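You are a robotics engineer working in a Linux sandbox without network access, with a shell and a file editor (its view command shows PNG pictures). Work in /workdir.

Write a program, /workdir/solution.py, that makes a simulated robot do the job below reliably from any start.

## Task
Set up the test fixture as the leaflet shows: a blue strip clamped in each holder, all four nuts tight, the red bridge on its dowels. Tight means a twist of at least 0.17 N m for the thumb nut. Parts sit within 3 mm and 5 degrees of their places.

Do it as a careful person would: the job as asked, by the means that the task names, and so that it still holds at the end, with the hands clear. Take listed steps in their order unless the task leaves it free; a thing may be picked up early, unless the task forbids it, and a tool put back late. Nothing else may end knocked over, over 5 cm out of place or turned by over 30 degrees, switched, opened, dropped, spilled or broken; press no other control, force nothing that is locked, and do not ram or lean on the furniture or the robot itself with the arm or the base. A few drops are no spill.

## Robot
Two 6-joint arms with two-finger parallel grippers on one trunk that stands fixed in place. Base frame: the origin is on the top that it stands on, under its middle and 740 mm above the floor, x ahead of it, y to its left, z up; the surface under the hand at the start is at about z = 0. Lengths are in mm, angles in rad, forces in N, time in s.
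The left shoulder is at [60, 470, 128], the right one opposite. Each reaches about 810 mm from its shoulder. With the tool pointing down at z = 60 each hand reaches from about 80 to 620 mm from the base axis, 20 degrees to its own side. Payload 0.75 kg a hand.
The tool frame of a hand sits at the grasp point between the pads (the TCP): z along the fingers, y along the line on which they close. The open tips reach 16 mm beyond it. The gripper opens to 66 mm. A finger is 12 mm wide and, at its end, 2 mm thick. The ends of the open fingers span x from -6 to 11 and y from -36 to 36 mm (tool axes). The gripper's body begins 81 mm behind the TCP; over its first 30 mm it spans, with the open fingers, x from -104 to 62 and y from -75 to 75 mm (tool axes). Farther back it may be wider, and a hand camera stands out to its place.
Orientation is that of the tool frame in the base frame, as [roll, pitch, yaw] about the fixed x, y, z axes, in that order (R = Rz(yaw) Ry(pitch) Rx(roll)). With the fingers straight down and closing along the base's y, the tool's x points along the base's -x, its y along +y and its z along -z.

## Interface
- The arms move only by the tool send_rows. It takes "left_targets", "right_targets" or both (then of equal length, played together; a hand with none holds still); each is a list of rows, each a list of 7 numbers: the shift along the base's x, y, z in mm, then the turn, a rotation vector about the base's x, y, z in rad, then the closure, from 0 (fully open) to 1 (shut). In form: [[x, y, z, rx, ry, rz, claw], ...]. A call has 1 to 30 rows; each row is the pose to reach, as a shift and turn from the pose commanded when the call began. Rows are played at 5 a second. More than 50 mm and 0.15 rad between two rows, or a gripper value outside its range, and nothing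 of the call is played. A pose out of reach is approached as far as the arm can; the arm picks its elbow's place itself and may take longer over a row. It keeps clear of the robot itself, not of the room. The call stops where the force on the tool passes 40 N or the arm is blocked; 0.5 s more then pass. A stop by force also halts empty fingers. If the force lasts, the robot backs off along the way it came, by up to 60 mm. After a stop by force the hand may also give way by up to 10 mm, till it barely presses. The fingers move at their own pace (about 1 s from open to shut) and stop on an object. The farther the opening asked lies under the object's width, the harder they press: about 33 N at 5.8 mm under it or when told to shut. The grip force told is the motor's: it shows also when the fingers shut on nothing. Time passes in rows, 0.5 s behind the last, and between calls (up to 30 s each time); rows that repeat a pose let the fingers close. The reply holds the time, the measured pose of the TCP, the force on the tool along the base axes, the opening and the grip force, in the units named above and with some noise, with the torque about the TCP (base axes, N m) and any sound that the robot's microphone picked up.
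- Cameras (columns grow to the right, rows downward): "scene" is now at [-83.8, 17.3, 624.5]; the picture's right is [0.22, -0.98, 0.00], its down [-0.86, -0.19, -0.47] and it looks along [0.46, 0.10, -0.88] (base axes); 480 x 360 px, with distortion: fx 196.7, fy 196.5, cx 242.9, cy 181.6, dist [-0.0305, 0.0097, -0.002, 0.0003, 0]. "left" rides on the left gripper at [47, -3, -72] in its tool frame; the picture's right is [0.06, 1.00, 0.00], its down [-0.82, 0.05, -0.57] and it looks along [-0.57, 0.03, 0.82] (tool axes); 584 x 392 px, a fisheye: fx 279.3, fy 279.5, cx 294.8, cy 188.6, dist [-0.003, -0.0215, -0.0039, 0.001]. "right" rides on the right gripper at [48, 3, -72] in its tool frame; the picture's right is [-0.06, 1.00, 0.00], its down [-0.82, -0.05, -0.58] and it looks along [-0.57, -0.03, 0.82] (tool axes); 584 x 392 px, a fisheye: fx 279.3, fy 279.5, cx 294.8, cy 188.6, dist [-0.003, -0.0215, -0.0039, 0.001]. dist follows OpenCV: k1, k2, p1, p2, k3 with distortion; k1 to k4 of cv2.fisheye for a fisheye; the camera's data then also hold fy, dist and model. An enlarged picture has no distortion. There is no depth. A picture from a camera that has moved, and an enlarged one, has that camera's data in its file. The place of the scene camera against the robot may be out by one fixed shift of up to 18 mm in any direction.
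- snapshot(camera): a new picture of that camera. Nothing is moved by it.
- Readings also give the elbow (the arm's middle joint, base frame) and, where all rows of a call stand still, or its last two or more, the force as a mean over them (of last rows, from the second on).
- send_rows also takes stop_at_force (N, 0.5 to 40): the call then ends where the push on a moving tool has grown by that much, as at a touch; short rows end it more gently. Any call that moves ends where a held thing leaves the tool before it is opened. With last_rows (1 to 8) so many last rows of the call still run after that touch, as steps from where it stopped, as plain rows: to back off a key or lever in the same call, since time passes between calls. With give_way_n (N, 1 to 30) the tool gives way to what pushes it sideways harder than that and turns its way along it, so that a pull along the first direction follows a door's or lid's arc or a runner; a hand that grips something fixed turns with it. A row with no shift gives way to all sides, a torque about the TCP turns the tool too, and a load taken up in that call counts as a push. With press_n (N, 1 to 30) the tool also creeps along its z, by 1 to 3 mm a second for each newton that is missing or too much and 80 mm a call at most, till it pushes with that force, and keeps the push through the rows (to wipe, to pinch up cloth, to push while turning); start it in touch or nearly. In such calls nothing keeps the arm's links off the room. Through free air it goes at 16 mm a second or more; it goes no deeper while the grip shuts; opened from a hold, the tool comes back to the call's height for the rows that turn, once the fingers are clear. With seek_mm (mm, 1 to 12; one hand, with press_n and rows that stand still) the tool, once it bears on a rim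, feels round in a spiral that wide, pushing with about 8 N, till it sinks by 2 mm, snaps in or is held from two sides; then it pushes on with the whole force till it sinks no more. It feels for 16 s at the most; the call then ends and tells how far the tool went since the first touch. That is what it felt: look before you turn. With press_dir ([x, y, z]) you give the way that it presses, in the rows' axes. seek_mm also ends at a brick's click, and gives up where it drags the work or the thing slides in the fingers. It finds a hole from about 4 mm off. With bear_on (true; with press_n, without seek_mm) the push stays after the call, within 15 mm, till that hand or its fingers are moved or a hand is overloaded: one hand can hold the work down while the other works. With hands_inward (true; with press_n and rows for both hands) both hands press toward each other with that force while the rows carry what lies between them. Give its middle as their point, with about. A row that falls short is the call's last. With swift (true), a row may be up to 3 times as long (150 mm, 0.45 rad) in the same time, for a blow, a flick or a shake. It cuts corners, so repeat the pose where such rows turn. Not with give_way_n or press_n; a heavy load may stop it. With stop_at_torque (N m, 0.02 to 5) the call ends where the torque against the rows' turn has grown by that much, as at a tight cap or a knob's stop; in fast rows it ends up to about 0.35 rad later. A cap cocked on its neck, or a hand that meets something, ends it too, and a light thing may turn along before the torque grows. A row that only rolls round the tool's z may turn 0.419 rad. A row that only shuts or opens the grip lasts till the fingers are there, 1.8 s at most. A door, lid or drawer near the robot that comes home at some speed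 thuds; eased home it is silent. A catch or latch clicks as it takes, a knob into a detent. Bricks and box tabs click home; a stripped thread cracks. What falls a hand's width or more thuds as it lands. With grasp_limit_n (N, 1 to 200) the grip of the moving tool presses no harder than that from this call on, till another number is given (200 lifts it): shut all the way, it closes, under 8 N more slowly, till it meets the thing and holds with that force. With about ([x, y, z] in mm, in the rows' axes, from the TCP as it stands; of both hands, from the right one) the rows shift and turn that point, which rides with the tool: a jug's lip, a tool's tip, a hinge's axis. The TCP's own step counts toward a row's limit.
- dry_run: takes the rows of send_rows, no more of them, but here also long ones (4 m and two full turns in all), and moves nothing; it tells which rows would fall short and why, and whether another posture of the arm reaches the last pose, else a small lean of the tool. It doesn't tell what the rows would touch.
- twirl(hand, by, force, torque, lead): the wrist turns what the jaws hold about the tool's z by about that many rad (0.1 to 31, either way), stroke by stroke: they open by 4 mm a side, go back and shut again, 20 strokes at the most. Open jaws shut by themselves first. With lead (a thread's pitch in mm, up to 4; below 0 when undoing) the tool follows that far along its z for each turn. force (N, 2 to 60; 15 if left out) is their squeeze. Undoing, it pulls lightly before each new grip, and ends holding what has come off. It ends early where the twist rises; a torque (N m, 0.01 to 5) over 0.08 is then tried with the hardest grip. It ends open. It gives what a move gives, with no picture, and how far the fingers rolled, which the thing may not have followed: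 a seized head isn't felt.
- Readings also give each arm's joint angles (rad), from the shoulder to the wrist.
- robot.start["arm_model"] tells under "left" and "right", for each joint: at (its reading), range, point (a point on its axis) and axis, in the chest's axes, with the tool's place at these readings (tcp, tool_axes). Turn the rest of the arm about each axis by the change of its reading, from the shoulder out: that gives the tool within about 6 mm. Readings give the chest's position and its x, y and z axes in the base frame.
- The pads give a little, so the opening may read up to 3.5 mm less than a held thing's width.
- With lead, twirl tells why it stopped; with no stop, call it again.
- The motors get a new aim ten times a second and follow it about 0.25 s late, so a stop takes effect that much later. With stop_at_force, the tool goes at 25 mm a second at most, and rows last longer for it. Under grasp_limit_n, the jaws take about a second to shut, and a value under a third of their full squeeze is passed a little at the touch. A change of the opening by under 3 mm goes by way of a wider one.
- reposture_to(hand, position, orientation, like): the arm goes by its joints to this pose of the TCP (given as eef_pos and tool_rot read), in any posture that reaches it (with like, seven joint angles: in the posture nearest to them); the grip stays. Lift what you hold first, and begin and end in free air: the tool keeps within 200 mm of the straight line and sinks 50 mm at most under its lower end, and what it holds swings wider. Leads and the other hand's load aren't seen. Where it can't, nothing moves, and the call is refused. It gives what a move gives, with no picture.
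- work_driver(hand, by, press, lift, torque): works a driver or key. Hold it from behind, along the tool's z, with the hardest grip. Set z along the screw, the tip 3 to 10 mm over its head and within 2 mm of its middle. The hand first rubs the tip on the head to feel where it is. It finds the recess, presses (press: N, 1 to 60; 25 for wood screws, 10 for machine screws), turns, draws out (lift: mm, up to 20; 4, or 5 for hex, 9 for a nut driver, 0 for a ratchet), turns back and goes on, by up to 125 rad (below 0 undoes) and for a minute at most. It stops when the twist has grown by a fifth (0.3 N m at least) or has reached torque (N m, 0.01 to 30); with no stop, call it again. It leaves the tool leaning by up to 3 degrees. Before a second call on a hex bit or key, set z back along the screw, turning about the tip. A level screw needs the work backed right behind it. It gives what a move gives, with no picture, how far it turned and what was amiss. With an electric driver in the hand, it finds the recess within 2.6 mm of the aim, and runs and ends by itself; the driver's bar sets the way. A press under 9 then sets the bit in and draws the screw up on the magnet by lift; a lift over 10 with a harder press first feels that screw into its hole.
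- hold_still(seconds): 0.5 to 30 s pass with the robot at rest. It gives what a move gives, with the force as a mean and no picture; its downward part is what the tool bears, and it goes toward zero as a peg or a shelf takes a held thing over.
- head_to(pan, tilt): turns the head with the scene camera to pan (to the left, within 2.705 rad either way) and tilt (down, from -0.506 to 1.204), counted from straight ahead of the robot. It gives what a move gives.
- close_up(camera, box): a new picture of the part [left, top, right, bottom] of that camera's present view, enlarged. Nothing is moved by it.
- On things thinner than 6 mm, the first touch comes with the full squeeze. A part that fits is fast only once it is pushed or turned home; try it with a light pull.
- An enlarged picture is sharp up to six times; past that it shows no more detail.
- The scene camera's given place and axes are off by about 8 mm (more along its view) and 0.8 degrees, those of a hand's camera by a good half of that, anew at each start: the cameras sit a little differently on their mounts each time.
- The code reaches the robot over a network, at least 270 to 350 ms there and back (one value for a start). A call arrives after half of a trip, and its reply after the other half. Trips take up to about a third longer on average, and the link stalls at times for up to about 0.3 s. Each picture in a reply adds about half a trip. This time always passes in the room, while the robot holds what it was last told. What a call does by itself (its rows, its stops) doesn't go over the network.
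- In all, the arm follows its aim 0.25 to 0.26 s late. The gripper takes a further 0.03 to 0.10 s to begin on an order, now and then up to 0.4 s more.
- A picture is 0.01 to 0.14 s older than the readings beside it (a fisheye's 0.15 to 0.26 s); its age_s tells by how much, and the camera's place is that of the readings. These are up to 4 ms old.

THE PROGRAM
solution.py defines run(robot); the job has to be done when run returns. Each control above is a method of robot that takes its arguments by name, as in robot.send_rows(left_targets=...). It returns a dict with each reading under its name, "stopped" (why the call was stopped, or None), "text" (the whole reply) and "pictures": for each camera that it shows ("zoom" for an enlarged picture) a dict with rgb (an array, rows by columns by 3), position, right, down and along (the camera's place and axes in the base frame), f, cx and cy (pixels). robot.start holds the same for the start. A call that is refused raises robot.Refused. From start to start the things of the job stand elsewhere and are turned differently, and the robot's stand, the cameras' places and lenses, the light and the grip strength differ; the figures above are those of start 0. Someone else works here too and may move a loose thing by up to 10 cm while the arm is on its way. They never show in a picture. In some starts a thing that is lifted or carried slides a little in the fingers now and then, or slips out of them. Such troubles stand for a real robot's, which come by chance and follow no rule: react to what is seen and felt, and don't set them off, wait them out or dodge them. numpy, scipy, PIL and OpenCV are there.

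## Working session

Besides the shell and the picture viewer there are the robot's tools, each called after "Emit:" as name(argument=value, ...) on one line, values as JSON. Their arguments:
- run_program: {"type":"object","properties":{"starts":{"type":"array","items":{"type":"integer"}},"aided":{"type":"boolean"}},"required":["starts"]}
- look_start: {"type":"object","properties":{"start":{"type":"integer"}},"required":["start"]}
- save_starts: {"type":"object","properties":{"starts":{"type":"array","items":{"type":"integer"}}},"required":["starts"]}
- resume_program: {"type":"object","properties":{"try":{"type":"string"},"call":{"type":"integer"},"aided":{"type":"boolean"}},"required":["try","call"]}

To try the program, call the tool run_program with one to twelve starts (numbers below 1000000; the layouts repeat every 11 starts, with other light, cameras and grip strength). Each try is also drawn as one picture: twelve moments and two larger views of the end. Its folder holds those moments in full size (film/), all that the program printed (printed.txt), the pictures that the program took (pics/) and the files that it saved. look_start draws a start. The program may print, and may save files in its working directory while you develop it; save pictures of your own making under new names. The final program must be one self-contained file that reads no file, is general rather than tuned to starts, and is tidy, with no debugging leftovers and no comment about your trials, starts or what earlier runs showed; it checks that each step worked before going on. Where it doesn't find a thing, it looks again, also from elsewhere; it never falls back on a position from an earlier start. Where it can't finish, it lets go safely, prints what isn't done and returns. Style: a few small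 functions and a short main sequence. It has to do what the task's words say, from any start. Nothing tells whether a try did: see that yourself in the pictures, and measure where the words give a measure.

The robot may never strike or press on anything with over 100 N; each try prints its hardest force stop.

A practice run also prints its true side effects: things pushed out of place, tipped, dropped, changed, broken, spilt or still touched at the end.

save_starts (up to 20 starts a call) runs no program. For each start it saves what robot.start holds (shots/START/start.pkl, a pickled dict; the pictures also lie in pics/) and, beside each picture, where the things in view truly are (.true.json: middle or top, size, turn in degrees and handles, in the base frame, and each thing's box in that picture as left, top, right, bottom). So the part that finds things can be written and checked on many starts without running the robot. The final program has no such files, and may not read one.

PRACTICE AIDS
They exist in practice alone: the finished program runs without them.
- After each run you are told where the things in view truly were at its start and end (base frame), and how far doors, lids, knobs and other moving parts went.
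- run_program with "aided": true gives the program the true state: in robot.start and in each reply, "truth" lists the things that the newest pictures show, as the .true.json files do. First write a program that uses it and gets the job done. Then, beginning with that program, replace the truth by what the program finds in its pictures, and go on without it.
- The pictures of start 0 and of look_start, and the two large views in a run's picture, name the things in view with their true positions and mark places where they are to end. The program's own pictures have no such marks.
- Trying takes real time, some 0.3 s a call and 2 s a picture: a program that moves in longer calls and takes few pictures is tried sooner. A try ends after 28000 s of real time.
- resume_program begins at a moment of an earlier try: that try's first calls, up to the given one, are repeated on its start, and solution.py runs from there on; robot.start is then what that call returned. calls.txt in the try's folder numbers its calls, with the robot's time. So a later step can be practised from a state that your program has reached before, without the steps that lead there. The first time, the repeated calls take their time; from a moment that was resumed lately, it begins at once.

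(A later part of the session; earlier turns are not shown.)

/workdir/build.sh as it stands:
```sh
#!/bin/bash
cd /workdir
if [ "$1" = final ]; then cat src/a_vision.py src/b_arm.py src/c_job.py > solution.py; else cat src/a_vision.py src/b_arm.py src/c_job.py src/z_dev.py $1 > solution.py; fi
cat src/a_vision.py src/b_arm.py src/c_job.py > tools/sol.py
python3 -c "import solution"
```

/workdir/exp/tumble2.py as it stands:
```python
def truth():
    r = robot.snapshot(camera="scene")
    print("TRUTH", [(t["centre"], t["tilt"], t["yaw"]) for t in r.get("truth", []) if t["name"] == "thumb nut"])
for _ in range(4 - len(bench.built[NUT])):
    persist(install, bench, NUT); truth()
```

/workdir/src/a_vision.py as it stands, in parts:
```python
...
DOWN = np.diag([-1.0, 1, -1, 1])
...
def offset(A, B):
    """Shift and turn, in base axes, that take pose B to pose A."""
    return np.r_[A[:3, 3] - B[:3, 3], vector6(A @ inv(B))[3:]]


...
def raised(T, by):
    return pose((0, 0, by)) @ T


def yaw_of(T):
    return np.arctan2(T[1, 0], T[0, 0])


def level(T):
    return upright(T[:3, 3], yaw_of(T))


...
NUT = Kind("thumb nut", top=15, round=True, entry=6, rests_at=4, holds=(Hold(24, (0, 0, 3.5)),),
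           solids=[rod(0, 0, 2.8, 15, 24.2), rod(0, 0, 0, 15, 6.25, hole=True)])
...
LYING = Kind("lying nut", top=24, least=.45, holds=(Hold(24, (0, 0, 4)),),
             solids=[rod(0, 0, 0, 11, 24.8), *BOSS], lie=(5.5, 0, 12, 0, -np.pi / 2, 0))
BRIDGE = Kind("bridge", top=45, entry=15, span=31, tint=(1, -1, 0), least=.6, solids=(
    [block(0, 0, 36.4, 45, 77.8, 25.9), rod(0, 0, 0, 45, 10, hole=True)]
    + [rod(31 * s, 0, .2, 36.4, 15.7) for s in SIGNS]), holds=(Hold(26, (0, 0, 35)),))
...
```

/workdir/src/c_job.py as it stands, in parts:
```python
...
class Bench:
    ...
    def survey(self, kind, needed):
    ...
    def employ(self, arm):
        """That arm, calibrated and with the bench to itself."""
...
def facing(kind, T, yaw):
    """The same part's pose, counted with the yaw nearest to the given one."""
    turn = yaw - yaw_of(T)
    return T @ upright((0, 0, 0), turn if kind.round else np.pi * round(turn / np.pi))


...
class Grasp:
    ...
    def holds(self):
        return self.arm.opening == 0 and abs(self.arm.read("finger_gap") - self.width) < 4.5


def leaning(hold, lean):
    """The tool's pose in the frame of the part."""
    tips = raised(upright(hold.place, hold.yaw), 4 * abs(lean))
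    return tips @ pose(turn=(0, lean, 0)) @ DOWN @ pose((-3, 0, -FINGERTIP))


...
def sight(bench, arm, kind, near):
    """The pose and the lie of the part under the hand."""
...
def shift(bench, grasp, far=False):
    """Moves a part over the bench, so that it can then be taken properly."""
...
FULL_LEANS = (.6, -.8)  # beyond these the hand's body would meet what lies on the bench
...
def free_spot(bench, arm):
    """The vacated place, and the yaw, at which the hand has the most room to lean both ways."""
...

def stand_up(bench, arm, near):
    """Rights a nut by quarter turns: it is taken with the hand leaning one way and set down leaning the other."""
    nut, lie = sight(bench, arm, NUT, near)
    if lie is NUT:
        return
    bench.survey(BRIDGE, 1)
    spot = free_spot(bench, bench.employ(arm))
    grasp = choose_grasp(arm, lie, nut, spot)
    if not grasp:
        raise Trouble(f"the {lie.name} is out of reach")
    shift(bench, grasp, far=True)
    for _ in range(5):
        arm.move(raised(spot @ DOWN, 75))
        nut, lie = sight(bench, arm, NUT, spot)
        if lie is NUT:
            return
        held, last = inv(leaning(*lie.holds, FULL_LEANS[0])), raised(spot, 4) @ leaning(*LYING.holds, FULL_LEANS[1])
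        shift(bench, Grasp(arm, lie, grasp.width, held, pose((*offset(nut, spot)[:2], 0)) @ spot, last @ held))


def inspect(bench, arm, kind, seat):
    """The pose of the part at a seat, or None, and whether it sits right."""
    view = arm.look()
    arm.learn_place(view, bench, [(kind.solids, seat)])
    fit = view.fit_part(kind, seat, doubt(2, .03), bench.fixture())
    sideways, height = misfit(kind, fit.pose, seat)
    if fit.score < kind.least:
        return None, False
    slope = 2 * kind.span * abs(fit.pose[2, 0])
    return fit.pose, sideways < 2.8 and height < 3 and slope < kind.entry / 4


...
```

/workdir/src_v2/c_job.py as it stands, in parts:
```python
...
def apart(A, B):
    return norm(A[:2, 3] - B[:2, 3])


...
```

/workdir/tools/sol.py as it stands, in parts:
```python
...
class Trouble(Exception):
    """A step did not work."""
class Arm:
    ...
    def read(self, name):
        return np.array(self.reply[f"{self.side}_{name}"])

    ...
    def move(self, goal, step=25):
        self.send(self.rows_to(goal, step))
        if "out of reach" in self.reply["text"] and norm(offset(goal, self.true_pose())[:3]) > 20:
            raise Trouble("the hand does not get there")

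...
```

```bash
cd /workdir && cat > /tmp/e.py <<'EOF'
s=open('src/c_job.py').read()
a=s.index('def stand_up('); b=s.index('def inspect(')
s=s[:a]+'''def quarter_turn(arm, lie, nut, spot):
    """The grasp that takes a nut with the hand leaning one way and sets it down leaning the other."""
    held, last = inv(leaning(*lie.holds, FULL_LEANS[0])), raised(spot, 4) @ leaning(*LYING.holds, FULL_LEANS[1])
    return Grasp(arm, lie, lie.holds[0].width, held, nut, last @ held)


def stand_up(bench, arm, near):
    """Brings a toppled nut to a free spot and rolls it over there until it stands."""
    nut, lie = sight(bench, arm, NUT, near)
    bench.survey(BRIDGE, 1)
    spot = free_spot(bench, bench.employ(arm))
    for _ in range(6):
        if lie is NUT:
            return
        nut = level(facing(lie, nut, yaw_of(spot)))
        in_line = apart(nut, spot) < 12 and abs(offset(nut, spot)[5]) < .2
        grasp = (quarter_turn if in_line else choose_grasp)(arm, lie, nut, spot)
        if not grasp:
            raise Trouble(f"the {lie.name} is out of reach")
        shift(bench, grasp, far=not in_line)
        arm.move(raised(spot @ DOWN, 75))
        nut, lie = sight(bench, arm, NUT, spot)


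'''+s[b:]
open('src/c_job.py','w').write(s)
EOF
python3 /tmp/e.py && python3 tools/resume.py 019_start31 630 exp/tumble2.py
```

```text
[array([  2., 311.,  -2.]), array([  66., -235.,    5.]), array([  60., -296.,    4.]), array([  53., -356.,    4.])]
```

Emit:
resume_program(try="019_start31", call=630, aided=true)

```text
start 31: the program ran to its end; ended at 1271 s after 210 calls; force stops 0; side effects: none; picture: runs/024_start31/film.png
truly, at the start (base frame, mm): strip holder middle [15.0, 227.0, 11.0], turned -105.0 degrees; test strip middle [174.0, 298.0, 21.0], turned -97.0 degrees; clamp disc middle [78.0, -170.0, 9.0], turned -97.0 degrees; clamp disc middle [71.0, -230.0, 9.0], turned -97.0 degrees; strip holder middle [9.0, 316.0, 11.0], turned -93.0 degrees; test strip middle [168.0, 248.0, 21.0], turned -97.0 degrees; clamp disc middle [64.0, -289.0, 9.0], turned -97.0 degrees; clamp disc middle [57.0, -349.0, 9.0], turned -97.0 degrees; shadow bridge middle [167.0, -151.0, 23.0], turned -81.0 degrees; thumb nut middle [13.0, -162.0, 12.0], turned -97.0 degrees; thumb nut middle [6.0, -222.0, 12.0], turned -97.0 degrees; thumb nut middle [-1.0, -282.0, 12.0], turned -97.0 degrees; thumb nut middle [-9.0, -341.0, 12.0], turned -97.0 degrees; strip carton middle [540.0, 560.0, 23.0], turned -83.0 degrees; leaflet middle [430.0, 155.0, 133.0], turned -95.0 degrees; strip rest middle [171.0, 273.0, 10.0], turned -97.0 degrees
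truly, at the end (base frame, mm): strip holder middle [130.0, -8.0, 55.0], turned -90.0 degrees; test strip middle [130.0, 103.0, 40.0], turned -90.0 degrees; clamp disc middle [180.0, 103.0, 46.0], turned -107.0 degrees; clamp disc middle [80.0, 103.0, 46.0], turned -97.0 degrees; strip holder middle [130.0, 103.0, 33.0], turned -90.0 degrees; test strip middle [130.0, -8.0, 62.0], turned 90.0 degrees; clamp disc middle [180.0, -9.0, 68.0], turned -112.0 degrees; clamp disc middle [80.0, -9.0, 68.0], turned -107.0 degrees; shadow bridge middle [167.0, -151.0, 23.0], turned -81.0 degrees; thumb nut middle [180.0, 102.0, 64.0], turned -120.0 degrees; thumb nut middle [80.0, 102.0, 64.0], turned -108.0 degrees; thumb nut middle [180.0, -8.0, 86.0], turned 117.0 degrees; thumb nut middle [80.0, -8.0, 86.0], turned -131.0 degrees; strip rest middle [171.0, 272.0, 10.0], turned -97.0 degrees; clamp tray middle [36.0, -253.0, 5.0], turned -97.0 degrees; leaflet middle [430.0, 155.0, 133.0], turned -95.0 degrees
```

```bash
cd /workdir && grep "=====\|TROUBLE\|TRUTH\|ident.*nut\|> lower\|END\|fit <genexpr>\|fit_either" runs/024_start31/printed.txt | cut -c1-200 | head -120; ls runs/024_start31/*.jpg | xargs -n1 basename | tr '\n' ' '
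```

```text
===== #0 t0 install thumb nut
    ident thumb nut score 0.85 at [ -12.51 -348.75    4.01] 0
    ident lying nut score 0.60 at [ -45.72 -308.44    5.49] 94
    ident upturned nut score 0.82 at [ -47.48 -307.53    7.67] 1
TROUBLE #9 a thumb nut has toppled
    ident upturned nut score 0.82 at [ -47.51 -308.19    7.79] 0
      fit <genexpr> upturned nut score 0.64 size 354 d [ 1.75  0.39 -1.17  0.52  0.78  0.16] at [ -45.77 -307.81    6.62]
      fit <genexpr> upturned nut score 0.64 size 354 d [ 1.75  0.39 -1.17  0.52  0.78  0.16] at [ -45.77 -307.81    6.62]
      fit <genexpr> upturned nut score 0.52 size 423 d [ 0.54 -0.77  2.23  0.17  0.64 -0.07] at [ -45.22 -308.58    8.85]
      fit <genexpr> upturned nut score 0.52 size 423 d [ 0.54 -0.78  2.25  0.17  0.64 -0.06] at [ -45.22 -308.58    8.86]
  > lower 8 calls [ 0.39 -1.23  1.07 -0.51 -0.05 -0.08]
    ident upturned nut score 0.74 at [  68.02 -237.97    9.08] 0
      fit <genexpr> upturned nut score 0.79 size 275 d [-2.54  1.98 -1.65 -0.03  0.    0.  ] at [  65.49 -236.      7.43]
      fit <genexpr> upturned nut score 0.79 size 275 d [-2.54  1.98 -1.65 -0.03  0.    0.  ] at [  65.49 -236.      7.43]
      fit <genexpr> upturned nut score 0.75 size 361 d [-0.13 -0.43 -2.01 -0.14  0.01  0.09] at [  65.36 -236.43    5.41]
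      fit <genexpr> upturned nut score 0.75 size 361 d [-0.13 -0.43 -2.01 -0.14  0.01  0.09] at [  65.36 -236.43    5.41]
  > lower 10 calls [-1.28  5.12  1.18  0.87  1.4  -1.05]
    ident lying nut score 0.62 at [  60.2  -231.66    4.96] 125
      fit <genexpr> lying nut score 0.64 size 196 d [-1.37 -0.01 -0.01 -0.55 -0.39  0.56] at [  58.83 -231.68    4.95]
      fit <genexpr> lying nut score 0.54 size 250 d [-1.62  0.35  1.04 -0.19 -0.15  0.57] at [  58.58 -231.31    6.01]
      fit <genexpr> lying nut score 0.64 size 247 d [ 0.    0.23  0.2  -0.22 -0.15  0.15] at [  58.84 -231.44    5.15]
      fit <genexpr> lying nut score 0.48 size 306 d [-0.05  0.31  0.35 -0.1  -0.07  0.15] at [  58.79 -231.37    5.3 ]
  > lower 10 calls [-0.96  1.68 -0.01  0.02  1.03 -0.77]
    ident thumb nut score 0.81 at [  67.34 -239.61    6.51] 0
===== #133 t1162 install thumb nut
    ident thumb nut score 0.87 at [  67.99 -240.53    4.01] 0
    ident thumb nut score 0.82 at [ -12.14 -345.98    4.01] 0
    ident thumb nut score 0.83 at [  67.5  -239.9     6.34] 0
    ident thumb nut score 0.90 at [  67.35 -240.08    5.99] 0
      fit <genexpr> thumb nut score 0.70 size 337 d [ 0.25  0.3  -1.23  0.16  0.11 -0.  ] at [174.17 -12.98 112.46]
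      fit <genexpr> thumb nut score 0.70 size 337 d [ 0.24  0.33 -1.27  0.24  0.16  0.03] at [174.16 -12.94 112.42]
      fit <genexpr> thumb nut score 0.78 size 339 d [-0.1  -0.19  0.13 -0.36 -0.06 -0.02] at [173.96 -13.03  92.52]
      fit <genexpr> thumb nut score 0.79 size 331 d [-0.09 -0.17  0.08 -0.38 -0.12 -1.09] at [173.97 -13.01  92.47]
  > lower 5 calls [ 0.15 -0.3  -0.02 -0.55  0.07  0.07]
TRUTH [([180.0, 102.0, 64.0], 0, -120.0), ([80.0, 102.0, 64.0], 0, -108.0), ([180.0, -8.0, 86.0], 0, 117.0), ([-8.0, -338.0, 12.0], 0, -97.0)]
===== #168 t1215 install thumb nut
    ident thumb nut score 0.81 at [ -14.49 -344.31    6.66] 0
    ident thumb nut score 0.79 at [ -14.33 -344.05    6.29] 0
      fit <genexpr> thumb nut score 0.75 size 320 d [ 0.51 -0.91 -1.23 -0.61 -0.48  0.06] at [ 73.11 -13.01 112.27]
      fit <genexpr> thumb nut score 0.75 size 321 d [ 0.6  -0.94 -1.26 -0.82 -0.85  0.78] at [ 73.19 -13.05 112.25]
      fit <genexpr> thumb nut score 0.74 size 321 d [-0.27  0.04 -0.06 -0.37 -0.34  0.03] at [ 73.31 -14.46  91.62]
      fit <genexpr> thumb nut score 0.76 size 317 d [-0.19  0.03 -0.06 -0.42 -0.71 -0.29] at [ 73.4  -14.47  91.61]
  > lower 6 calls [-0.11  0.19 -0.15 -0.41 -0.16 -0.09]
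TRUTH [([180.0, 102.0, 64.0], 0, -120.0), ([80.0, 102.0, 64.0], 0, -108.0), ([180.0, -8.0, 86.0], 0, 117.0), ([80.0, -8.0, 86.0], 0, -131.0)]
END 210 calls 27.317037879 s cpu
fit_0003.jpg fit_0009.jpg fit_0012.jpg fit_0015.jpg fit_0055.jpg fit_0057.jpg fit_0079.jpg fit_0083.jpg fit_0085.jpg fit_0106.jpg fit_0110.jpg fit_0112.jpg fit_0133.jpg fit_0137.jpg fit_0143.jpg fit_0145.jpg fit_0154.jpg fit_0158.jpg fit_0167.jpg fit_0184.jpg fit_0186.jpg fit_0194.jpg fit_0198.jpg fit_0209.jpg 
```

View /workdir/runs/024_start31/film.png

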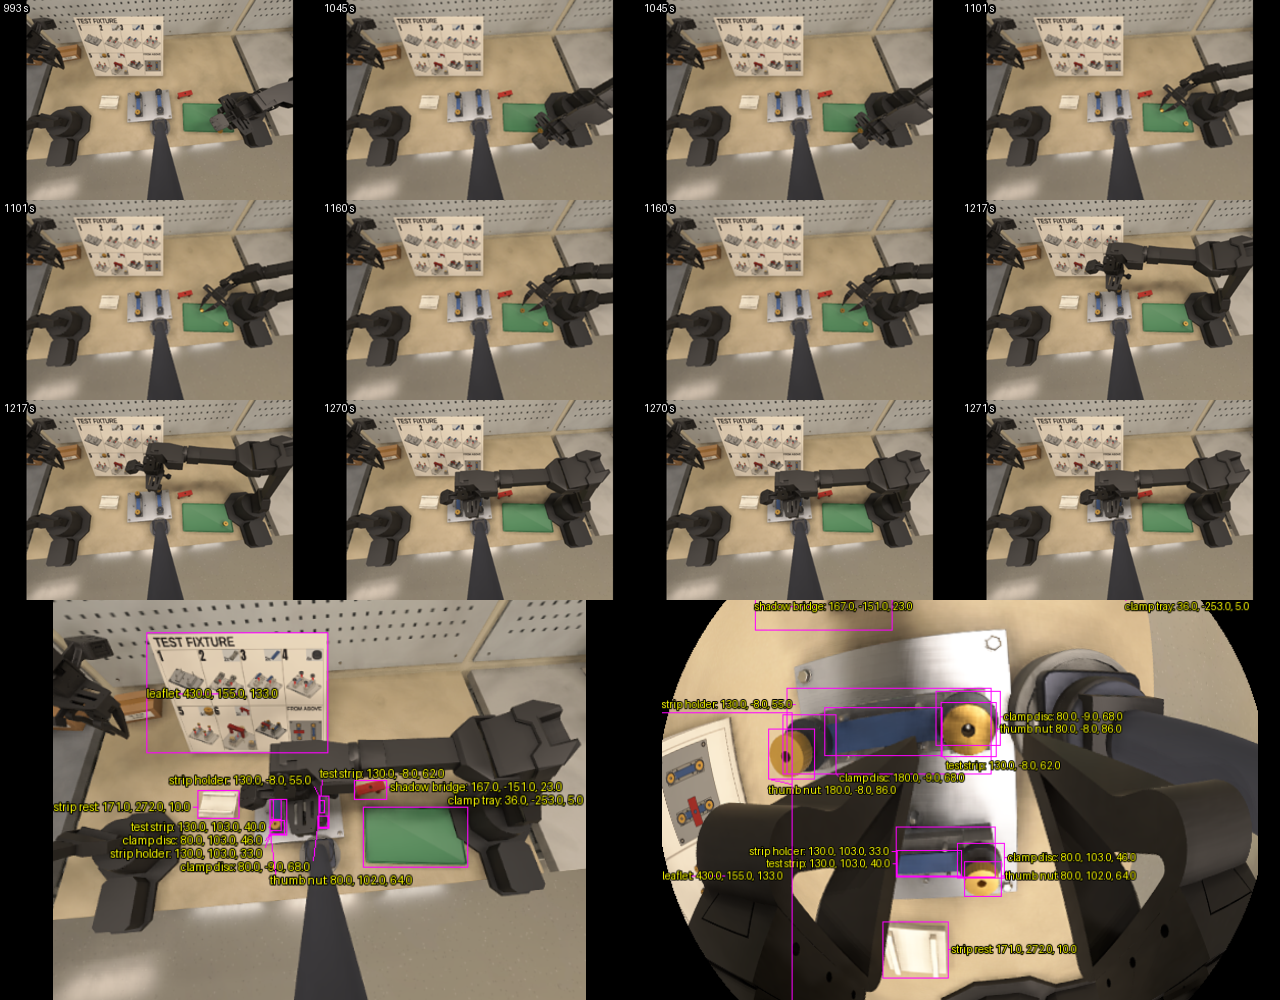

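```bash
cd /workdir && rm -rf src_v6 && cp -r src src_v6 && ./build.sh && timeout 500 python3 tools/mock.py 2>&1 | tail -3; df -h /workdir | tail -1
```

```text
p 0.004 calls 769
Stopped: force. Not done: tighten a thumb nut, tighten a thumb nut, tighten a thumb nut, tighten a thumb nut, fit a bridge
p 0.02 calls 1004
/dev/vda        252G   13G   69G  16% /
```

Emit:
run_program(starts=[80,81,82,83,84,85,86,87,88,89,90,91])

```text
start 80: the program ran to its end; ended at 1925 s after 1071 calls; force stops 0; side effects: none; picture: runs/025_start80/film.png
truly, at the start (base frame, mm): strip holder middle [10.0, 230.0, 11.0], turned -69.0 degrees; test strip middle [232.0, 276.0, 21.0], turned -115.0 degrees; clamp disc middle [67.0, -143.0, 9.0], turned -72.0 degrees; clamp disc middle [86.0, -200.0, 9.0], turned -72.0 degrees; strip holder middle [18.0, 319.0, 11.0], turned -74.0 degrees; test strip middle [211.0, 230.0, 21.0], turned -115.0 degrees; clamp disc middle [104.0, -257.0, 9.0], turned -72.0 degrees; clamp disc middle [123.0, -314.0, 9.0], turned -72.0 degrees; shadow bridge middle [256.0, -154.0, 23.0], turned -77.0 degrees; thumb nut middle [5.0, -163.0, 12.0], turned -72.0 degrees; thumb nut middle [23.0, -220.0, 12.0], turned -72.0 degrees; thumb nut middle [42.0, -277.0, 12.0], turned -72.0 degrees; thumb nut middle [60.0, -334.0, 12.0], turned -72.0 degrees; strip carton middle [540.0, 560.0, 23.0], turned -83.0 degrees; strip rest middle [221.0, 253.0, 10.0], turned -115.0 degrees; clamp tray middle [65.0, -238.0, 5.0], turned -72.0 degrees
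truly, at the end (base frame, mm): strip holder middle [129.0, -8.0, 55.0], turned -90.0 degrees; test strip middle [130.0, 102.0, 40.0], turned -91.0 degrees; clamp disc middle [180.0, 102.0, 46.0], turned -85.0 degrees; clamp disc middle [80.0, 101.0, 46.0], turned -70.0 degrees; strip holder middle [130.0, 102.0, 33.0], turned -91.0 degrees; test strip middle [129.0, -8.0, 62.0], turned -91.0 degrees; clamp disc middle [180.0, -7.0, 68.0], turned -73.0 degrees; clamp disc middle [81.0, -8.0, 68.0], turned -77.0 degrees; shadow bridge middle [130.0, 102.0, 37.0], turned -90.0 degrees; thumb nut middle [180.0, 102.0, 58.0], turned -125.0 degrees; thumb nut middle [80.0, 102.0, 58.0], turned -106.0 degrees; thumb nut middle [180.0, -8.0, 80.0], turned -121.0 degrees; thumb nut middle [80.0, -8.0, 80.0], turned -105.0 degrees; strip rest middle [221.0, 253.0, 10.0], turned -115.0 degrees; clamp tray middle [63.0, -238.0, 5.0], turned -72.0 degrees; strip carton middle [540.0, 560.0, 23.0], turned -83.0 degrees

start 81: the program ran to its end; ended at 1758 s after 1012 calls; force stops 0; side effects: none; picture: runs/025_start81/film.png
truly, at the start (base frame, mm): strip holder middle [46.0, 222.0, 11.0], turned -80.0 degrees; test strip middle [233.0, 303.0, 21.0], turned -91.0 degrees; clamp disc middle [113.0, -145.0, 9.0], turned -95.0 degrees; clamp disc middle [108.0, -205.0, 9.0], turned -95.0 degrees; strip holder middle [73.0, 308.0, 11.0], turned -92.0 degrees; test strip middle [232.0, 253.0, 21.0], turned -91.0 degrees; clamp disc middle [103.0, -265.0, 9.0], turned -95.0 degrees; clamp disc middle [99.0, -324.0, 9.0], turned -95.0 degrees; shadow bridge middle [262.0, -155.0, 23.0], turned -95.0 degrees; thumb nut middle [47.0, -140.0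, 12.0], turned -95.0 degrees; thumb nut middle [42.0, -199.0, 12.0], turned -95.0 degrees; thumb nut middle [38.0, -259.0, 12.0], turned -95.0 degrees; thumb nut middle [33.0, -319.0, 12.0], turned -95.0 degrees; strip carton middle [540.0, 560.0, 23.0], turned -83.0 degrees; strip rest middle [233.0, 278.0, 10.0], turned -91.0 degrees; clamp tray middle [74.0, -232.0, 5.0], turned -95.0 degrees
truly, at the end (base frame, mm): strip holder middle [130.0, -9.0, 55.0], turned -90.0 degrees; test strip middle [131.0, 102.0, 40.0], turned -90.0 degrees; clamp disc middle [181.0, 102.0, 46.0], turned -95.0 degrees; clamp disc middle [80.0, 103.0, 46.0], turned -81.0 degrees; strip holder middle [131.0, 102.0, 33.0], turned -90.0 degrees; test strip middle [129.0, -8.0, 62.0], turned -90.0 degrees; clamp disc middle [180.0, -9.0, 68.0], turned -94.0 degrees; clamp disc middle [80.0, -9.0, 68.0], turned -78.0 degrees; shadow bridge middle [130.0, 102.0, 37.0], turned -90.0 degrees; thumb nut middle [180.0, 102.0, 58.0], turned -147.0 degrees; thumb nut middle [80.0, 102.0, 58.0], turned -139.0 degrees; thumb nut middle [180.0, -8.0, 80.0], turned -170.0 degrees; thumb nut middle [80.0, -8.0, 80.0], turned -146.0 degrees; strip rest middle [233.0, 278.0, 10.0], turned -91.0 degrees; clamp tray middle [74.0, -232.0, 5.0], turned -95.0 degrees; strip carton middle [540.0, 560.0, 23.0], turned -83.0 degrees

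start 82: the program ran to its end; ended at 1912 s after 1074 calls; force stops 0; side effects: none; picture: runs/025_start82/film.png
truly, at the start (base frame, mm): strip holder middle [76.0, 223.0, 11.0], turned -59.0 degrees; test strip middle [270.0, 318.0, 21.0], turned -112.0 degrees; clamp disc middle [115.0, -139.0, 9.0], turned -96.0 degrees; clamp disc middle [109.0, -199.0, 9.0], turned -96.0 degrees; strip holder middle [71.0, 344.0, 11.0], turned -77.0 degrees; test strip middle [251.0, 272.0, 21.0], turned -112.0 degrees; clamp disc middle [103.0, -258.0, 9.0], turned -96.0 degrees; clamp disc middle [97.0, -318.0, 9.0], turned -96.0 degrees; shadow bridge middle [194.0, -219.0, 23.0], turned -92.0 degrees; thumb nut middle [50.0, -132.0, 12.0], turned -96.0 degrees; thumb nut middle [44.0, -192.0, 12.0], turned -96.0 degrees; thumb nut middle [38.0, -252.0, 12.0], turned -96.0 degrees; thumb nut middle [32.0, -312.0, 12.0], turned -96.0 degrees; strip rest middle [260.0, 295.0, 10.0], turned -112.0 degrees; leaflet middle [371.0, -47.0, 133.0], turned -96.0 degrees; clamp tray middle [75.0, -225.0, 5.0], turned -96.0 degrees
truly, at the end (base frame, mm): strip holder middle [131.0, -8.0, 55.0], turned -90.0 degrees; test strip middle [130.0, 102.0, 40.0], turned -90.0 degrees; clamp disc middle [180.0, 103.0, 46.0], turned -95.0 degrees; clamp disc middle [80.0, 102.0, 46.0], turned -85.0 degrees; strip holder middle [130.0, 103.0, 33.0], turned -90.0 degrees; test strip middle [131.0, -8.0, 62.0], turned -90.0 degrees; clamp disc middle [180.0, -8.0, 68.0], turned -96.0 degrees; clamp disc middle [80.0, -9.0, 68.0], turned -81.0 degrees; shadow bridge middle [130.0, 102.0, 37.0], turned -90.0 degrees; thumb nut middle [180.0, 102.0, 58.0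], turned -145.0 degrees; thumb nut middle [80.0, 102.0, 58.0], turned -141.0 degrees; thumb nut middle [180.0, -8.0, 80.0], turned -165.0 degrees; thumb nut middle [80.0, -8.0, 80.0], turned -142.0 degrees; strip rest middle [260.0, 295.0, 10.0], turned -112.0 degrees; clamp tray middle [75.0, -225.0, 5.0], turned -96.0 degrees; strip carton middle [540.0, 560.0, 23.0], turned -83.0 degrees

start 83: the program ran to its end; ended at 1888 s after 1008 calls; force stops 0; side effects: none; picture: runs/025_start83/film.png
truly, at the start (base frame, mm): strip holder middle [-6.0, 250.0, 11.0], turned -98.0 degrees; test strip middle [213.0, 339.0, 21.0], turned -102.0 degrees; clamp disc middle [81.0, -144.0, 9.0], turned -93.0 degrees; clamp disc middle [77.0, -204.0, 9.0], turned -93.0 degrees; strip holder middle [36.0, 353.0, 11.0], turned -82.0 degrees; test strip middle [202.0, 290.0, 21.0], turned -102.0 degrees; clamp disc middle [74.0, -264.0, 9.0], turned -93.0 degrees; clamp disc middle [71.0, -323.0, 9.0], turned -93.0 degrees; shadow bridge middle [197.0, -170.0, 23.0], turned -61.0 degrees; thumb nut middle [15.0, -140.0, 12.0], turned -93.0 degrees; thumb nut middle [11.0, -200.0, 12.0], turned -93.0 degrees; thumb nut middle [8.0, -260.0, 12.0], turned -93.0 degrees; thumb nut middle [5.0, -320.0, 12.0], turned -93.0 degrees; strip carton middle [540.0, 560.0, 23.0], turned -83.0 degrees; strip rest middle [207.0, 314.0, 10.0], turned -102.0 degrees; clamp tray middle [44.0, -232.0, 5.0], turned -93.0 degrees
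truly, at the end (base frame, mm): strip holder middle [130.0, -8.0, 55.0], turned -89.0 degrees; test strip middle [130.0, 101.0, 40.0], turned -90.0 degrees; clamp disc middle [180.0, 102.0, 46.0], turned -102.0 degrees; clamp disc middle [80.0, 103.0, 46.0], turned -90.0 degrees; strip holder middle [130.0, 102.0, 33.0], turned -91.0 degrees; test strip middle [129.0, -7.0, 62.0], turned -89.0 degrees; clamp disc middle [180.0, -7.0, 68.0], turned -102.0 degrees; clamp disc middle [80.0, -9.0, 68.0], turned -89.0 degrees; shadow bridge middle [130.0, 102.0, 37.0], turned -90.0 degrees; thumb nut middle [180.0, 102.0, 58.0], turned -146.0 degrees; thumb nut middle [80.0, 102.0, 58.0], turned -137.0 degrees; thumb nut middle [180.0, -8.0, 80.0], turned -150.0 degrees; thumb nut middle [80.0, -8.0, 80.0], turned -144.0 degrees; strip rest middle [207.0, 315.0, 10.0], turned -102.0 degrees; clamp tray middle [44.0, -232.0, 5.0], turned -93.0 degrees; strip carton middle [540.0, 560.0, 23.0], turned -83.0 degrees

start 84: the program ran to its end; ended at 2140 s after 1208 calls; force stops 0; side effects: none; picture: runs/025_start84/film.png
truly, at the start (base frame, mm): strip holder middle [68.0, 234.0, 11.0], turned -65.0 degrees; test strip middle [247.0, 287.0, 21.0], turned -85.0 degrees; clamp disc middle [104.0, -129.0, 9.0], turned -97.0 degrees; clamp disc middle [97.0, -188.0, 9.0], turned -97.0 degrees; strip holder middle [75.0, 331.0, 11.0], turned -74.0 degrees; test strip middle [252.0, 237.0, 21.0], turned -85.0 degrees; clamp disc middle [89.0, -248.0, 9.0], turned -97.0 degrees; clamp disc middle [82.0, -307.0, 9.0], turned -97.0 degrees; shadow bridge middle [248.0, -201.0, 23.0], turned -86.0 degrees; thumb nut middle [38.0, -121.0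, 12.0], turned -97.0 degrees; thumb nut middle [31.0, -180.0, 12.0], turned -97.0 degrees; thumb nut middle [24.0, -240.0, 12.0], turned -97.0 degrees; thumb nut middle [17.0, -300.0, 12.0], turned -97.0 degrees; strip carton middle [540.0, 560.0, 23.0], turned -83.0 degrees; leaflet middle [430.0, -49.0, 133.0], turned -100.0 degrees; strip rest middle [249.0, 262.0, 10.0], turned -85.0 degrees
truly, at the end (base frame, mm): strip holder middle [130.0, -8.0, 55.0], turned -90.0 degrees; test strip middle [129.0, 101.0, 40.0], turned -90.0 degrees; clamp disc middle [180.0, 103.0, 46.0], turned -102.0 degrees; clamp disc middle [80.0, 101.0, 46.0], turned -175.0 degrees; strip holder middle [129.0, 102.0, 33.0], turned -90.0 degrees; test strip middle [130.0, -8.0, 62.0], turned -90.0 degrees; clamp disc middle [180.0, -9.0, 68.0], turned -104.0 degrees; clamp disc middle [79.0, -8.0, 68.0], turned -95.0 degrees; shadow bridge middle [130.0, 102.0, 37.0], turned -90.0 degrees; thumb nut middle [180.0, 102.0, 58.0], turned -151.0 degrees; thumb nut middle [80.0, 102.0, 58.0], turned -106.0 degrees; thumb nut middle [180.0, -8.0, 80.0], turned -156.0 degrees; thumb nut middle [80.0, -8.0, 80.0], turned -152.0 degrees; strip rest middle [249.0, 262.0, 10.0], turned -85.0 degrees; clamp tray middle [61.0, -214.0, 5.0], turned -97.0 degrees; strip carton middle [540.0, 560.0, 23.0], turned -83.0 degrees

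start 85: the program ran to its end; ended at 1861 s after 995 calls; force stops 0; side effects: none; picture: runs/025_start85/film.png
truly, at the start (base frame, mm): strip holder middle [205.0, -198.0, 11.0], turned 75.0 degrees; test strip middle [-13.0, -260.0, 21.0], turned 104.0 degrees; clamp disc middle [184.0, 193.0, 9.0], turned 83.0 degrees; clamp disc middle [191.0, 253.0, 9.0], turned 83.0 degrees; strip holder middle [223.0, -300.0, 11.0], turned 68.0 degrees; test strip middle [-25.0, -212.0, 21.0], turned 104.0 degrees; clamp disc middle [199.0, 312.0, 9.0], turned 83.0 degrees; clamp disc middle [206.0, 372.0, 9.0], turned 83.0 degrees; shadow bridge middle [-27.0, 116.0, 23.0], turned 106.0 degrees; thumb nut middle [249.0, 185.0, 12.0], turned 83.0 degrees; thumb nut middle [257.0, 244.0, 12.0], turned 83.0 degrees; thumb nut middle [264.0, 304.0, 12.0], turned 83.0 degrees; thumb nut middle [272.0, 364.0, 12.0], turned 83.0 degrees; clamp tray middle [227.0, 278.0, 5.0], turned 83.0 degrees
truly, at the end (base frame, mm): strip holder middle [121.0, 57.0, 55.0], turned 90.0 degrees; test strip middle [121.0, -53.0, 40.0], turned 90.0 degrees; clamp disc middle [70.0, -52.0, 46.0], turned 53.0 degrees; clamp disc middle [170.0, -52.0, 46.0], turned 58.0 degrees; strip holder middle [121.0, -52.0, 33.0], turned 90.0 degrees; test strip middle [120.0, 57.0, 62.0], turned 90.0 degrees; clamp disc middle [70.0, 57.0, 68.0], turned 45.0 degrees; clamp disc middle [170.0, 58.0, 68.0], turned 38.0 degrees; shadow bridge middle [120.0, -52.0, 37.0], turned 90.0 degrees; thumb nut middle [70.0, -52.0, 58.0], turned 13.0 degrees; thumb nut middle [170.0, -52.0, 58.0], turned 16.0 degrees; thumb nut middle [70.0, 58.0, 80.0], turned -2.0 degrees; thumb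 nut middle [170.0, 58.0, 80.0], turned -6.0 degrees; clamp tray middle [227.0, 278.0, 5.0], turned 83.0 degrees; strip rest middle [-19.0, -236.0, 10.0], turned 104.0 degrees

start 86: the program ran to its end; ended at 1051 s after 914 calls; force stops 0; side effects: none; picture: runs/025_start86/film.png
truly, at the start (base frame, mm): strip holder middle [15.0, 227.0, 11.0], turned -105.0 degrees; test strip middle [174.0, 298.0, 21.0], turned -97.0 degrees; clamp disc middle [78.0, -170.0, 9.0], turned -97.0 degrees; clamp disc middle [71.0, -230.0, 9.0], turned -97.0 degrees; strip holder middle [9.0, 316.0, 11.0], turned -93.0 degrees; test strip middle [168.0, 248.0, 21.0], turned -97.0 degrees; clamp disc middle [64.0, -289.0, 9.0], turned -97.0 degrees; clamp disc middle [57.0, -349.0, 9.0], turned -97.0 degrees; shadow bridge middle [167.0, -151.0, 23.0], turned -81.0 degrees; thumb nut middle [13.0, -162.0, 12.0], turned -97.0 degrees; thumb nut middle [6.0, -222.0, 12.0], turned -97.0 degrees; thumb nut middle [-1.0, -282.0, 12.0], turned -97.0 degrees; thumb nut middle [-9.0, -341.0, 12.0], turned -97.0 degrees; strip carton middle [540.0, 560.0, 23.0], turned -83.0 degrees; leaflet middle [430.0, 155.0, 133.0], turned -95.0 degrees; strip rest middle [171.0, 273.0, 10.0], turned -97.0 degrees
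truly, at the end (base frame, mm): strip holder middle [130.0, -9.0, 55.0], turned -90.0 degrees; test strip middle [129.0, 101.0, 40.0], turned -90.0 degrees; clamp disc middle [180.0, 103.0, 46.0], turned -108.0 degrees; clamp disc middle [80.0, 102.0, 46.0], turned -105.0 degrees; strip holder middle [130.0, 101.0, 33.0], turned -90.0 degrees; test strip middle [130.0, -9.0, 62.0], turned -90.0 degrees; clamp disc middle [180.0, -9.0, 68.0], turned -116.0 degrees; clamp disc middle [57.0, -349.0, 9.0], turned -97.0 degrees; shadow bridge middle [167.0, -151.0, 23.0], turned -81.0 degrees; thumb nut middle [13.0, -162.0, 12.0], turned -97.0 degrees; thumb nut middle [6.0, -222.0, 12.0], turned -97.0 degrees; thumb nut middle [-1.0, -282.0, 12.0], turned -97.0 degrees; thumb nut middle [-9.0, -341.0, 12.0], turned -97.0 degrees; strip rest middle [171.0, 273.0, 10.0], turned -97.0 degrees; leaflet middle [430.0, 155.0, 133.0], turned -95.0 degrees; clamp tray middle [36.0, -256.0, 5.0], turned -97.0 degrees

start 87: the program ran to its end; ended at 1949 s after 1077 calls; force stops 0; side effects: none; picture: runs/025_start87/film.png
truly, at the start (base frame, mm): strip holder middle [15.0, 249.0, 11.0], turned -102.0 degrees; test strip middle [187.0, 279.0, 21.0], turned -126.0 degrees; clamp disc middle [129.0, -156.0, 9.0], turned -100.0 degrees; clamp disc middle [119.0, -215.0, 9.0], turned -100.0 degrees; strip holder middle [8.0, 337.0, 11.0], turned -75.0 degrees; test strip middle [158.0, 239.0, 21.0], turned -126.0 degrees; clamp disc middle [109.0, -274.0, 9.0], turned -100.0 degrees; clamp disc middle [99.0, -334.0, 9.0], turned -100.0 degrees; shadow bridge middle [276.0, -182.0, 23.0], turned -47.0 degrees; thumb nut middle [64.0, -145.0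, 12.0], turned -100.0 degrees; thumb nut middle [54.0, -204.0, 12.0], turned -100.0 degrees; thumb nut middle [44.0, -263.0, 12.0], turned -100.0 degrees; thumb nut middle [34.0, -322.0, 12.0], turned -100.0 degrees; strip carton middle [540.0, 560.0, 23.0], turned -83.0 degrees; leaflet middle [403.0, 166.0, 133.0], turned -103.0 degrees; strip rest middle [172.0, 259.0, 10.0], turned -126.0 degrees
truly, at the end (base frame, mm): strip holder middle [130.0, -8.0, 55.0], turned -90.0 degrees; test strip middle [130.0, 102.0, 40.0], turned -90.0 degrees; clamp disc middle [180.0, 101.0, 46.0], turned -99.0 degrees; clamp disc middle [80.0, 103.0, 46.0], turned -89.0 degrees; strip holder middle [130.0, 102.0, 33.0], turned -90.0 degrees; test strip middle [130.0, -8.0, 62.0], turned -90.0 degrees; clamp disc middle [180.0, -9.0, 68.0], turned -99.0 degrees; clamp disc middle [80.0, -9.0, 68.0], turned -85.0 degrees; shadow bridge middle [130.0, 102.0, 37.0], turned 90.0 degrees; thumb nut middle [180.0, 102.0, 58.0], turned -149.0 degrees; thumb nut middle [80.0, 102.0, 58.0], turned -140.0 degrees; thumb nut middle [180.0, -8.0, 80.0], turned -153.0 degrees; thumb nut middle [80.0, -8.0, 80.0], turned -149.0 degrees; strip rest middle [172.0, 259.0, 10.0], turned -126.0 degrees; leaflet middle [411.0, 163.0, 133.0], turned -103.0 degrees; clamp tray middle [82.0, -239.0, 5.0], turned -100.0 degrees

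start 88: the program ran to its end; ended at 2373 s after 1378 calls; force stops 0; side effects: none; picture: runs/025_start88/film.png
truly, at the start (base frame, mm): strip holder middle [24.0, 239.0, 11.0], turned -65.0 degrees; test strip middle [177.0, 303.0, 21.0], turned -97.0 degrees; clamp disc middle [80.0, -131.0, 9.0], turned -92.0 degrees; clamp disc middle [79.0, -191.0, 9.0], turned -92.0 degrees; strip holder middle [-8.0, 336.0, 11.0], turned -93.0 degrees; test strip middle [171.0, 253.0, 21.0], turned -97.0 degrees; clamp disc middle [77.0, -251.0, 9.0], turned -92.0 degrees; clamp disc middle [76.0, -311.0, 9.0], turned -92.0 degrees; shadow bridge middle [213.0, -145.0, 23.0], turned -105.0 degrees; thumb nut middle [15.0, -129.0, 12.0], turned -92.0 degrees; thumb nut middle [13.0, -189.0, 12.0], turned -92.0 degrees; thumb nut middle [11.0, -249.0, 12.0], turned -92.0 degrees; thumb nut middle [10.0, -309.0, 12.0], turned -92.0 degrees; strip rest middle [174.0, 278.0, 10.0], turned -97.0 degrees; strip carton middle [540.0, 560.0, 23.0], turned -83.0 degrees
truly, at the end (base frame, mm): strip holder middle [130.0, -9.0, 55.0], turned -90.0 degrees; test strip middle [130.0, 101.0, 40.0], turned -90.0 degrees; clamp disc middle [180.0, 101.0, 46.0], turned -96.0 degrees; clamp disc middle [80.0, 102.0, 46.0], turned -88.0 degrees; strip holder middle [130.0, 101.0, 33.0], turned -90.0 degrees; test strip middle [130.0, -8.0, 62.0], turned -90.0 degrees; clamp disc middle [181.0, -8.0, 68.0], turned -170.0 degrees; clamp disc middle [79.0, -8.0, 68.0], turned 155.0 degrees; shadow bridge middle [130.0, 102.0, 37.0], turned -90.0 degrees; thumb nut middle [180.0, 102.0, 58.0], turned -154.0 degrees; thumb nut middle [80.0, 102.0, 58.0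], turned -147.0 degrees; thumb nut middle [180.0, -8.0, 80.0], turned -157.0 degrees; thumb nut middle [80.0, -8.0, 80.0], turned -164.0 degrees; strip rest middle [174.0, 278.0, 10.0], turned -97.0 degrees; clamp tray middle [46.0, -220.0, 5.0], turned -91.0 degrees; strip carton middle [540.0, 560.0, 23.0], turned -83.0 degrees

start 89: the program ran to its end; ended at 1756 s after 975 calls; force stops 0; side effects: none; picture: runs/025_start89/film.png
truly, at the start (base frame, mm): strip holder middle [200.0, -183.0, 11.0], turned 82.0 degrees; test strip middle [63.0, -218.0, 21.0], turned 84.0 degrees; clamp disc middle [192.0, 196.0, 9.0], turned 94.0 degrees; clamp disc middle [188.0, 255.0, 9.0], turned 94.0 degrees; strip holder middle [255.0, -273.0, 11.0], turned 74.0 degrees; test strip middle [68.0, -168.0, 21.0], turned 84.0 degrees; clamp disc middle [184.0, 315.0, 9.0], turned 94.0 degrees; clamp disc middle [180.0, 375.0, 9.0], turned 94.0 degrees; shadow bridge middle [17.0, 239.0, 23.0], turned 123.0 degrees; thumb nut middle [258.0, 200.0, 12.0], turned 94.0 degrees; thumb nut middle [254.0, 260.0, 12.0], turned 94.0 degrees; thumb nut middle [250.0, 320.0, 12.0], turned 94.0 degrees; thumb nut middle [246.0, 379.0, 12.0], turned 94.0 degrees; clamp tray middle [218.0, 287.0, 5.0], turned 94.0 degrees
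truly, at the end (base frame, mm): strip holder middle [120.0, 57.0, 55.0], turned 90.0 degrees; test strip middle [120.0, -51.0, 40.0], turned 90.0 degrees; clamp disc middle [69.0, -52.0, 46.0], turned 106.0 degrees; clamp disc middle [170.0, -52.0, 46.0], turned 74.0 degrees; strip holder middle [120.0, -51.0, 33.0], turned 90.0 degrees; test strip middle [120.0, 57.0, 62.0], turned 90.0 degrees; clamp disc middle [70.0, 58.0, 68.0], turned 54.0 degrees; clamp disc middle [170.0, 57.0, 68.0], turned 58.0 degrees; shadow bridge middle [120.0, -52.0, 37.0], turned 90.0 degrees; thumb nut middle [70.0, -52.0, 58.0], turned 27.0 degrees; thumb nut middle [170.0, -52.0, 58.0], turned 29.0 degrees; thumb nut middle [70.0, 58.0, 80.0], turned -3.0 degrees; thumb nut middle [170.0, 58.0, 80.0], turned 8.0 degrees; clamp tray middle [218.0, 287.0, 5.0], turned 94.0 degrees; strip rest middle [66.0, -193.0, 10.0], turned 84.0 degrees

start 90: the program ran to its end; ended at 1852 s after 972 calls; force stops 0; side effects: none; picture: runs/025_start90/film.png
truly, at the start (base frame, mm): strip holder middle [178.0, -186.0, 11.0], turned 89.0 degrees; test strip middle [30.0, -234.0, 21.0], turned 113.0 degrees; clamp disc middle [186.0, 206.0, 9.0], turned 84.0 degrees; clamp disc middle [192.0, 265.0, 9.0], turned 84.0 degrees; strip holder middle [261.0, -269.0, 11.0], turned 86.0 degrees; test strip middle [10.0, -188.0, 21.0], turned 113.0 degrees; clamp disc middle [198.0, 325.0, 9.0], turned 84.0 degrees; clamp disc middle [205.0, 385.0, 9.0], turned 84.0 degrees; shadow bridge middle [-36.0, 119.0, 23.0], turned 71.0 degrees; thumb nut middle [251.0, 199.0, 12.0], turned 84.0 degrees; thumb nut middle [258.0, 258.0, 12.0], turned 84.0 degrees; thumb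 nut middle [264.0, 318.0, 12.0], turned 84.0 degrees; thumb nut middle [270.0, 378.0, 12.0], turned 84.0 degrees; clamp tray middle [227.0, 292.0, 5.0], turned 84.0 degrees
truly, at the end (base frame, mm): strip holder middle [120.0, 57.0, 55.0], turned 90.0 degrees; test strip middle [121.0, -53.0, 40.0], turned 90.0 degrees; clamp disc middle [70.0, -51.0, 46.0], turned 91.0 degrees; clamp disc middle [170.0, -52.0, 46.0], turned 72.0 degrees; strip holder middle [121.0, -52.0, 33.0], turned 90.0 degrees; test strip middle [119.0, 57.0, 62.0], turned 90.0 degrees; clamp disc middle [70.0, 58.0, 68.0], turned 38.0 degrees; clamp disc middle [170.0, 58.0, 68.0], turned 35.0 degrees; shadow bridge middle [120.0, -52.0, 37.0], turned 90.0 degrees; thumb nut middle [70.0, -52.0, 58.0], turned 10.0 degrees; thumb nut middle [170.0, -52.0, 58.0], turned 17.0 degrees; thumb nut middle [70.0, 58.0, 80.0], turned -10.0 degrees; thumb nut middle [170.0, 58.0, 80.0], turned -7.0 degrees; clamp tray middle [227.0, 292.0, 5.0], turned 84.0 degrees; strip rest middle [20.0, -211.0, 10.0], turned 113.0 degrees

start 91: the program ran to its end; ended at 1933 s after 1073 calls; force stops 0; side effects: none; picture: runs/025_start91/film.png
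truly, at the start (base frame, mm): strip holder middle [10.0, 230.0, 11.0], turned -69.0 degrees; test strip middle [232.0, 276.0, 21.0], turned -115.0 degrees; clamp disc middle [68.0, -143.0, 9.0], turned -72.0 degrees; clamp disc middle [86.0, -200.0, 9.0], turned -72.0 degrees; strip holder middle [18.0, 319.0, 11.0], turned -74.0 degrees; test strip middle [211.0, 230.0, 21.0], turned -115.0 degrees; clamp disc middle [104.0, -257.0, 9.0], turned -72.0 degrees; clamp disc middle [123.0, -314.0, 9.0], turned -72.0 degrees; shadow bridge middle [256.0, -154.0, 23.0], turned -77.0 degrees; thumb nut middle [5.0, -163.0, 12.0], turned -72.0 degrees; thumb nut middle [23.0, -220.0, 12.0], turned -72.0 degrees; thumb nut middle [42.0, -277.0, 12.0], turned -72.0 degrees; thumb nut middle [60.0, -334.0, 12.0], turned -72.0 degrees; strip carton middle [540.0, 560.0, 23.0], turned -83.0 degrees; strip rest middle [221.0, 253.0, 10.0], turned -115.0 degrees; leaflet middle [434.0, 93.0, 133.0], turned -94.0 degrees
truly, at the end (base frame, mm): strip holder middle [131.0, -9.0, 55.0], turned -90.0 degrees; test strip middle [130.0, 101.0, 40.0], turned -91.0 degrees; clamp disc middle [180.0, 102.0, 46.0], turned -86.0 degrees; clamp disc middle [80.0, 102.0, 46.0], turned -67.0 degrees; strip holder middle [130.0, 102.0, 33.0], turned -91.0 degrees; test strip middle [131.0, -9.0, 62.0], turned -90.0 degrees; clamp disc middle [180.0, -8.0, 68.0], turned -72.0 degrees; clamp disc middle [80.0, -9.0, 68.0], turned -50.0 degrees; shadow bridge middle [130.0, 102.0, 37.0], turned -90.0 degrees; thumb nut middle [180.0, 102.0, 58.0], turned -138.0 degrees; thumb nut middle [80.0, 102.0, 58.0], turned -115.0 degrees; thumb nut middle [180.0, -8.0, 80.0], turned -127.0 degrees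; thumb nut middle [80.0, -8.0, 80.0], turned -107.0 degrees; strip rest middle [221.0, 253.0, 10.0], turned -115.0 degrees; clamp tray middle [65.0, -238.0, 5.0], turned -72.0 degrees; leaflet middle [434.0, 93.0, 133.0], turned -94.0 degrees
```

```bash
cd /workdir; for r in runs/025_*; do echo "$r: $(grep -h 'TROUBLE\|Stopped\|Error' $r/printed.txt | cut -c1-90 | sed 's/TROUBLE //' | tr '\n' ';' | cut -c1-900)"; done; cat tools/seg.sh
```

```text
runs/025_start80: #99 the strip holder cannot be taken as it lies;#431 the thumb nut is not where it was;
runs/025_start81: #93 the strip holder cannot be taken as it lies;
runs/025_start82: #89 stopped in row 11 (left hand): the held thing left the tool; the commanded pos;#134 the strip holder cannot be taken as it lies;#430 the thumb nut is not where it was;#438 a thumb nut has toppled;#456 there is no room to turn a thumb nut over;
runs/025_start83: #101 the strip holder cannot be taken as it lies;
runs/025_start84: #93 the strip holder cannot be taken as it lies;#428 stopped in row 8 (right hand): the held thing left the tool; the commanded po;#850 a thumb nut does not get tight;
runs/025_start85: #19 the strip holder is not where it was;#41 stopped in row 9 (right hand): the held thing left the tool; the commanded pos;
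runs/025_start86: #98 the strip holder cannot be taken as it lies;#411 the hand does not get there;#480 the hand does not get there;#482 the hand does not get there;#568 the hand does not get there;#589 the clamp disc is not where it was;#653 the hand does not get there;#738 the hand does not get there;#758 the clamp disc is not where it was;#824 the hand does not get there;#911 the hand does not get there;Stopped: the hand does not get there. Not done: fit a clamp disc, fit a thumb nut, fit a t;
runs/025_start87: #124 the strip holder cannot be taken as it lies;#443 the thumb nut is not where it was;
runs/025_start88: #93 the strip holder cannot be taken as it lies;#206 the strip does not sit in its place;#237 the strip does not sit in its place;#307 stopped in row 9 (right hand): the held thing left the tool; the commanded po;#413 stopped in row 8 (right hand): the held thing left the tool; the commanded po;#1187 a thumb nut does not get tight;
runs/025_start89: 
runs/025_start90: #243 the clamp disc is not where it was;
runs/025_start91: #97 the strip holder cannot be taken as it lies;
#!/bin/bash
# seg.sh run from to
awk -v a=$2 -v b=$3 '/^  #[0-9]+/{n=substr($1,2)+0} n>=a && n<=b' runs/$1/printed.txt | sed -e 's/  */ /g' -e 's/\[ /[/g' | cut -c1-${4:-135}
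```

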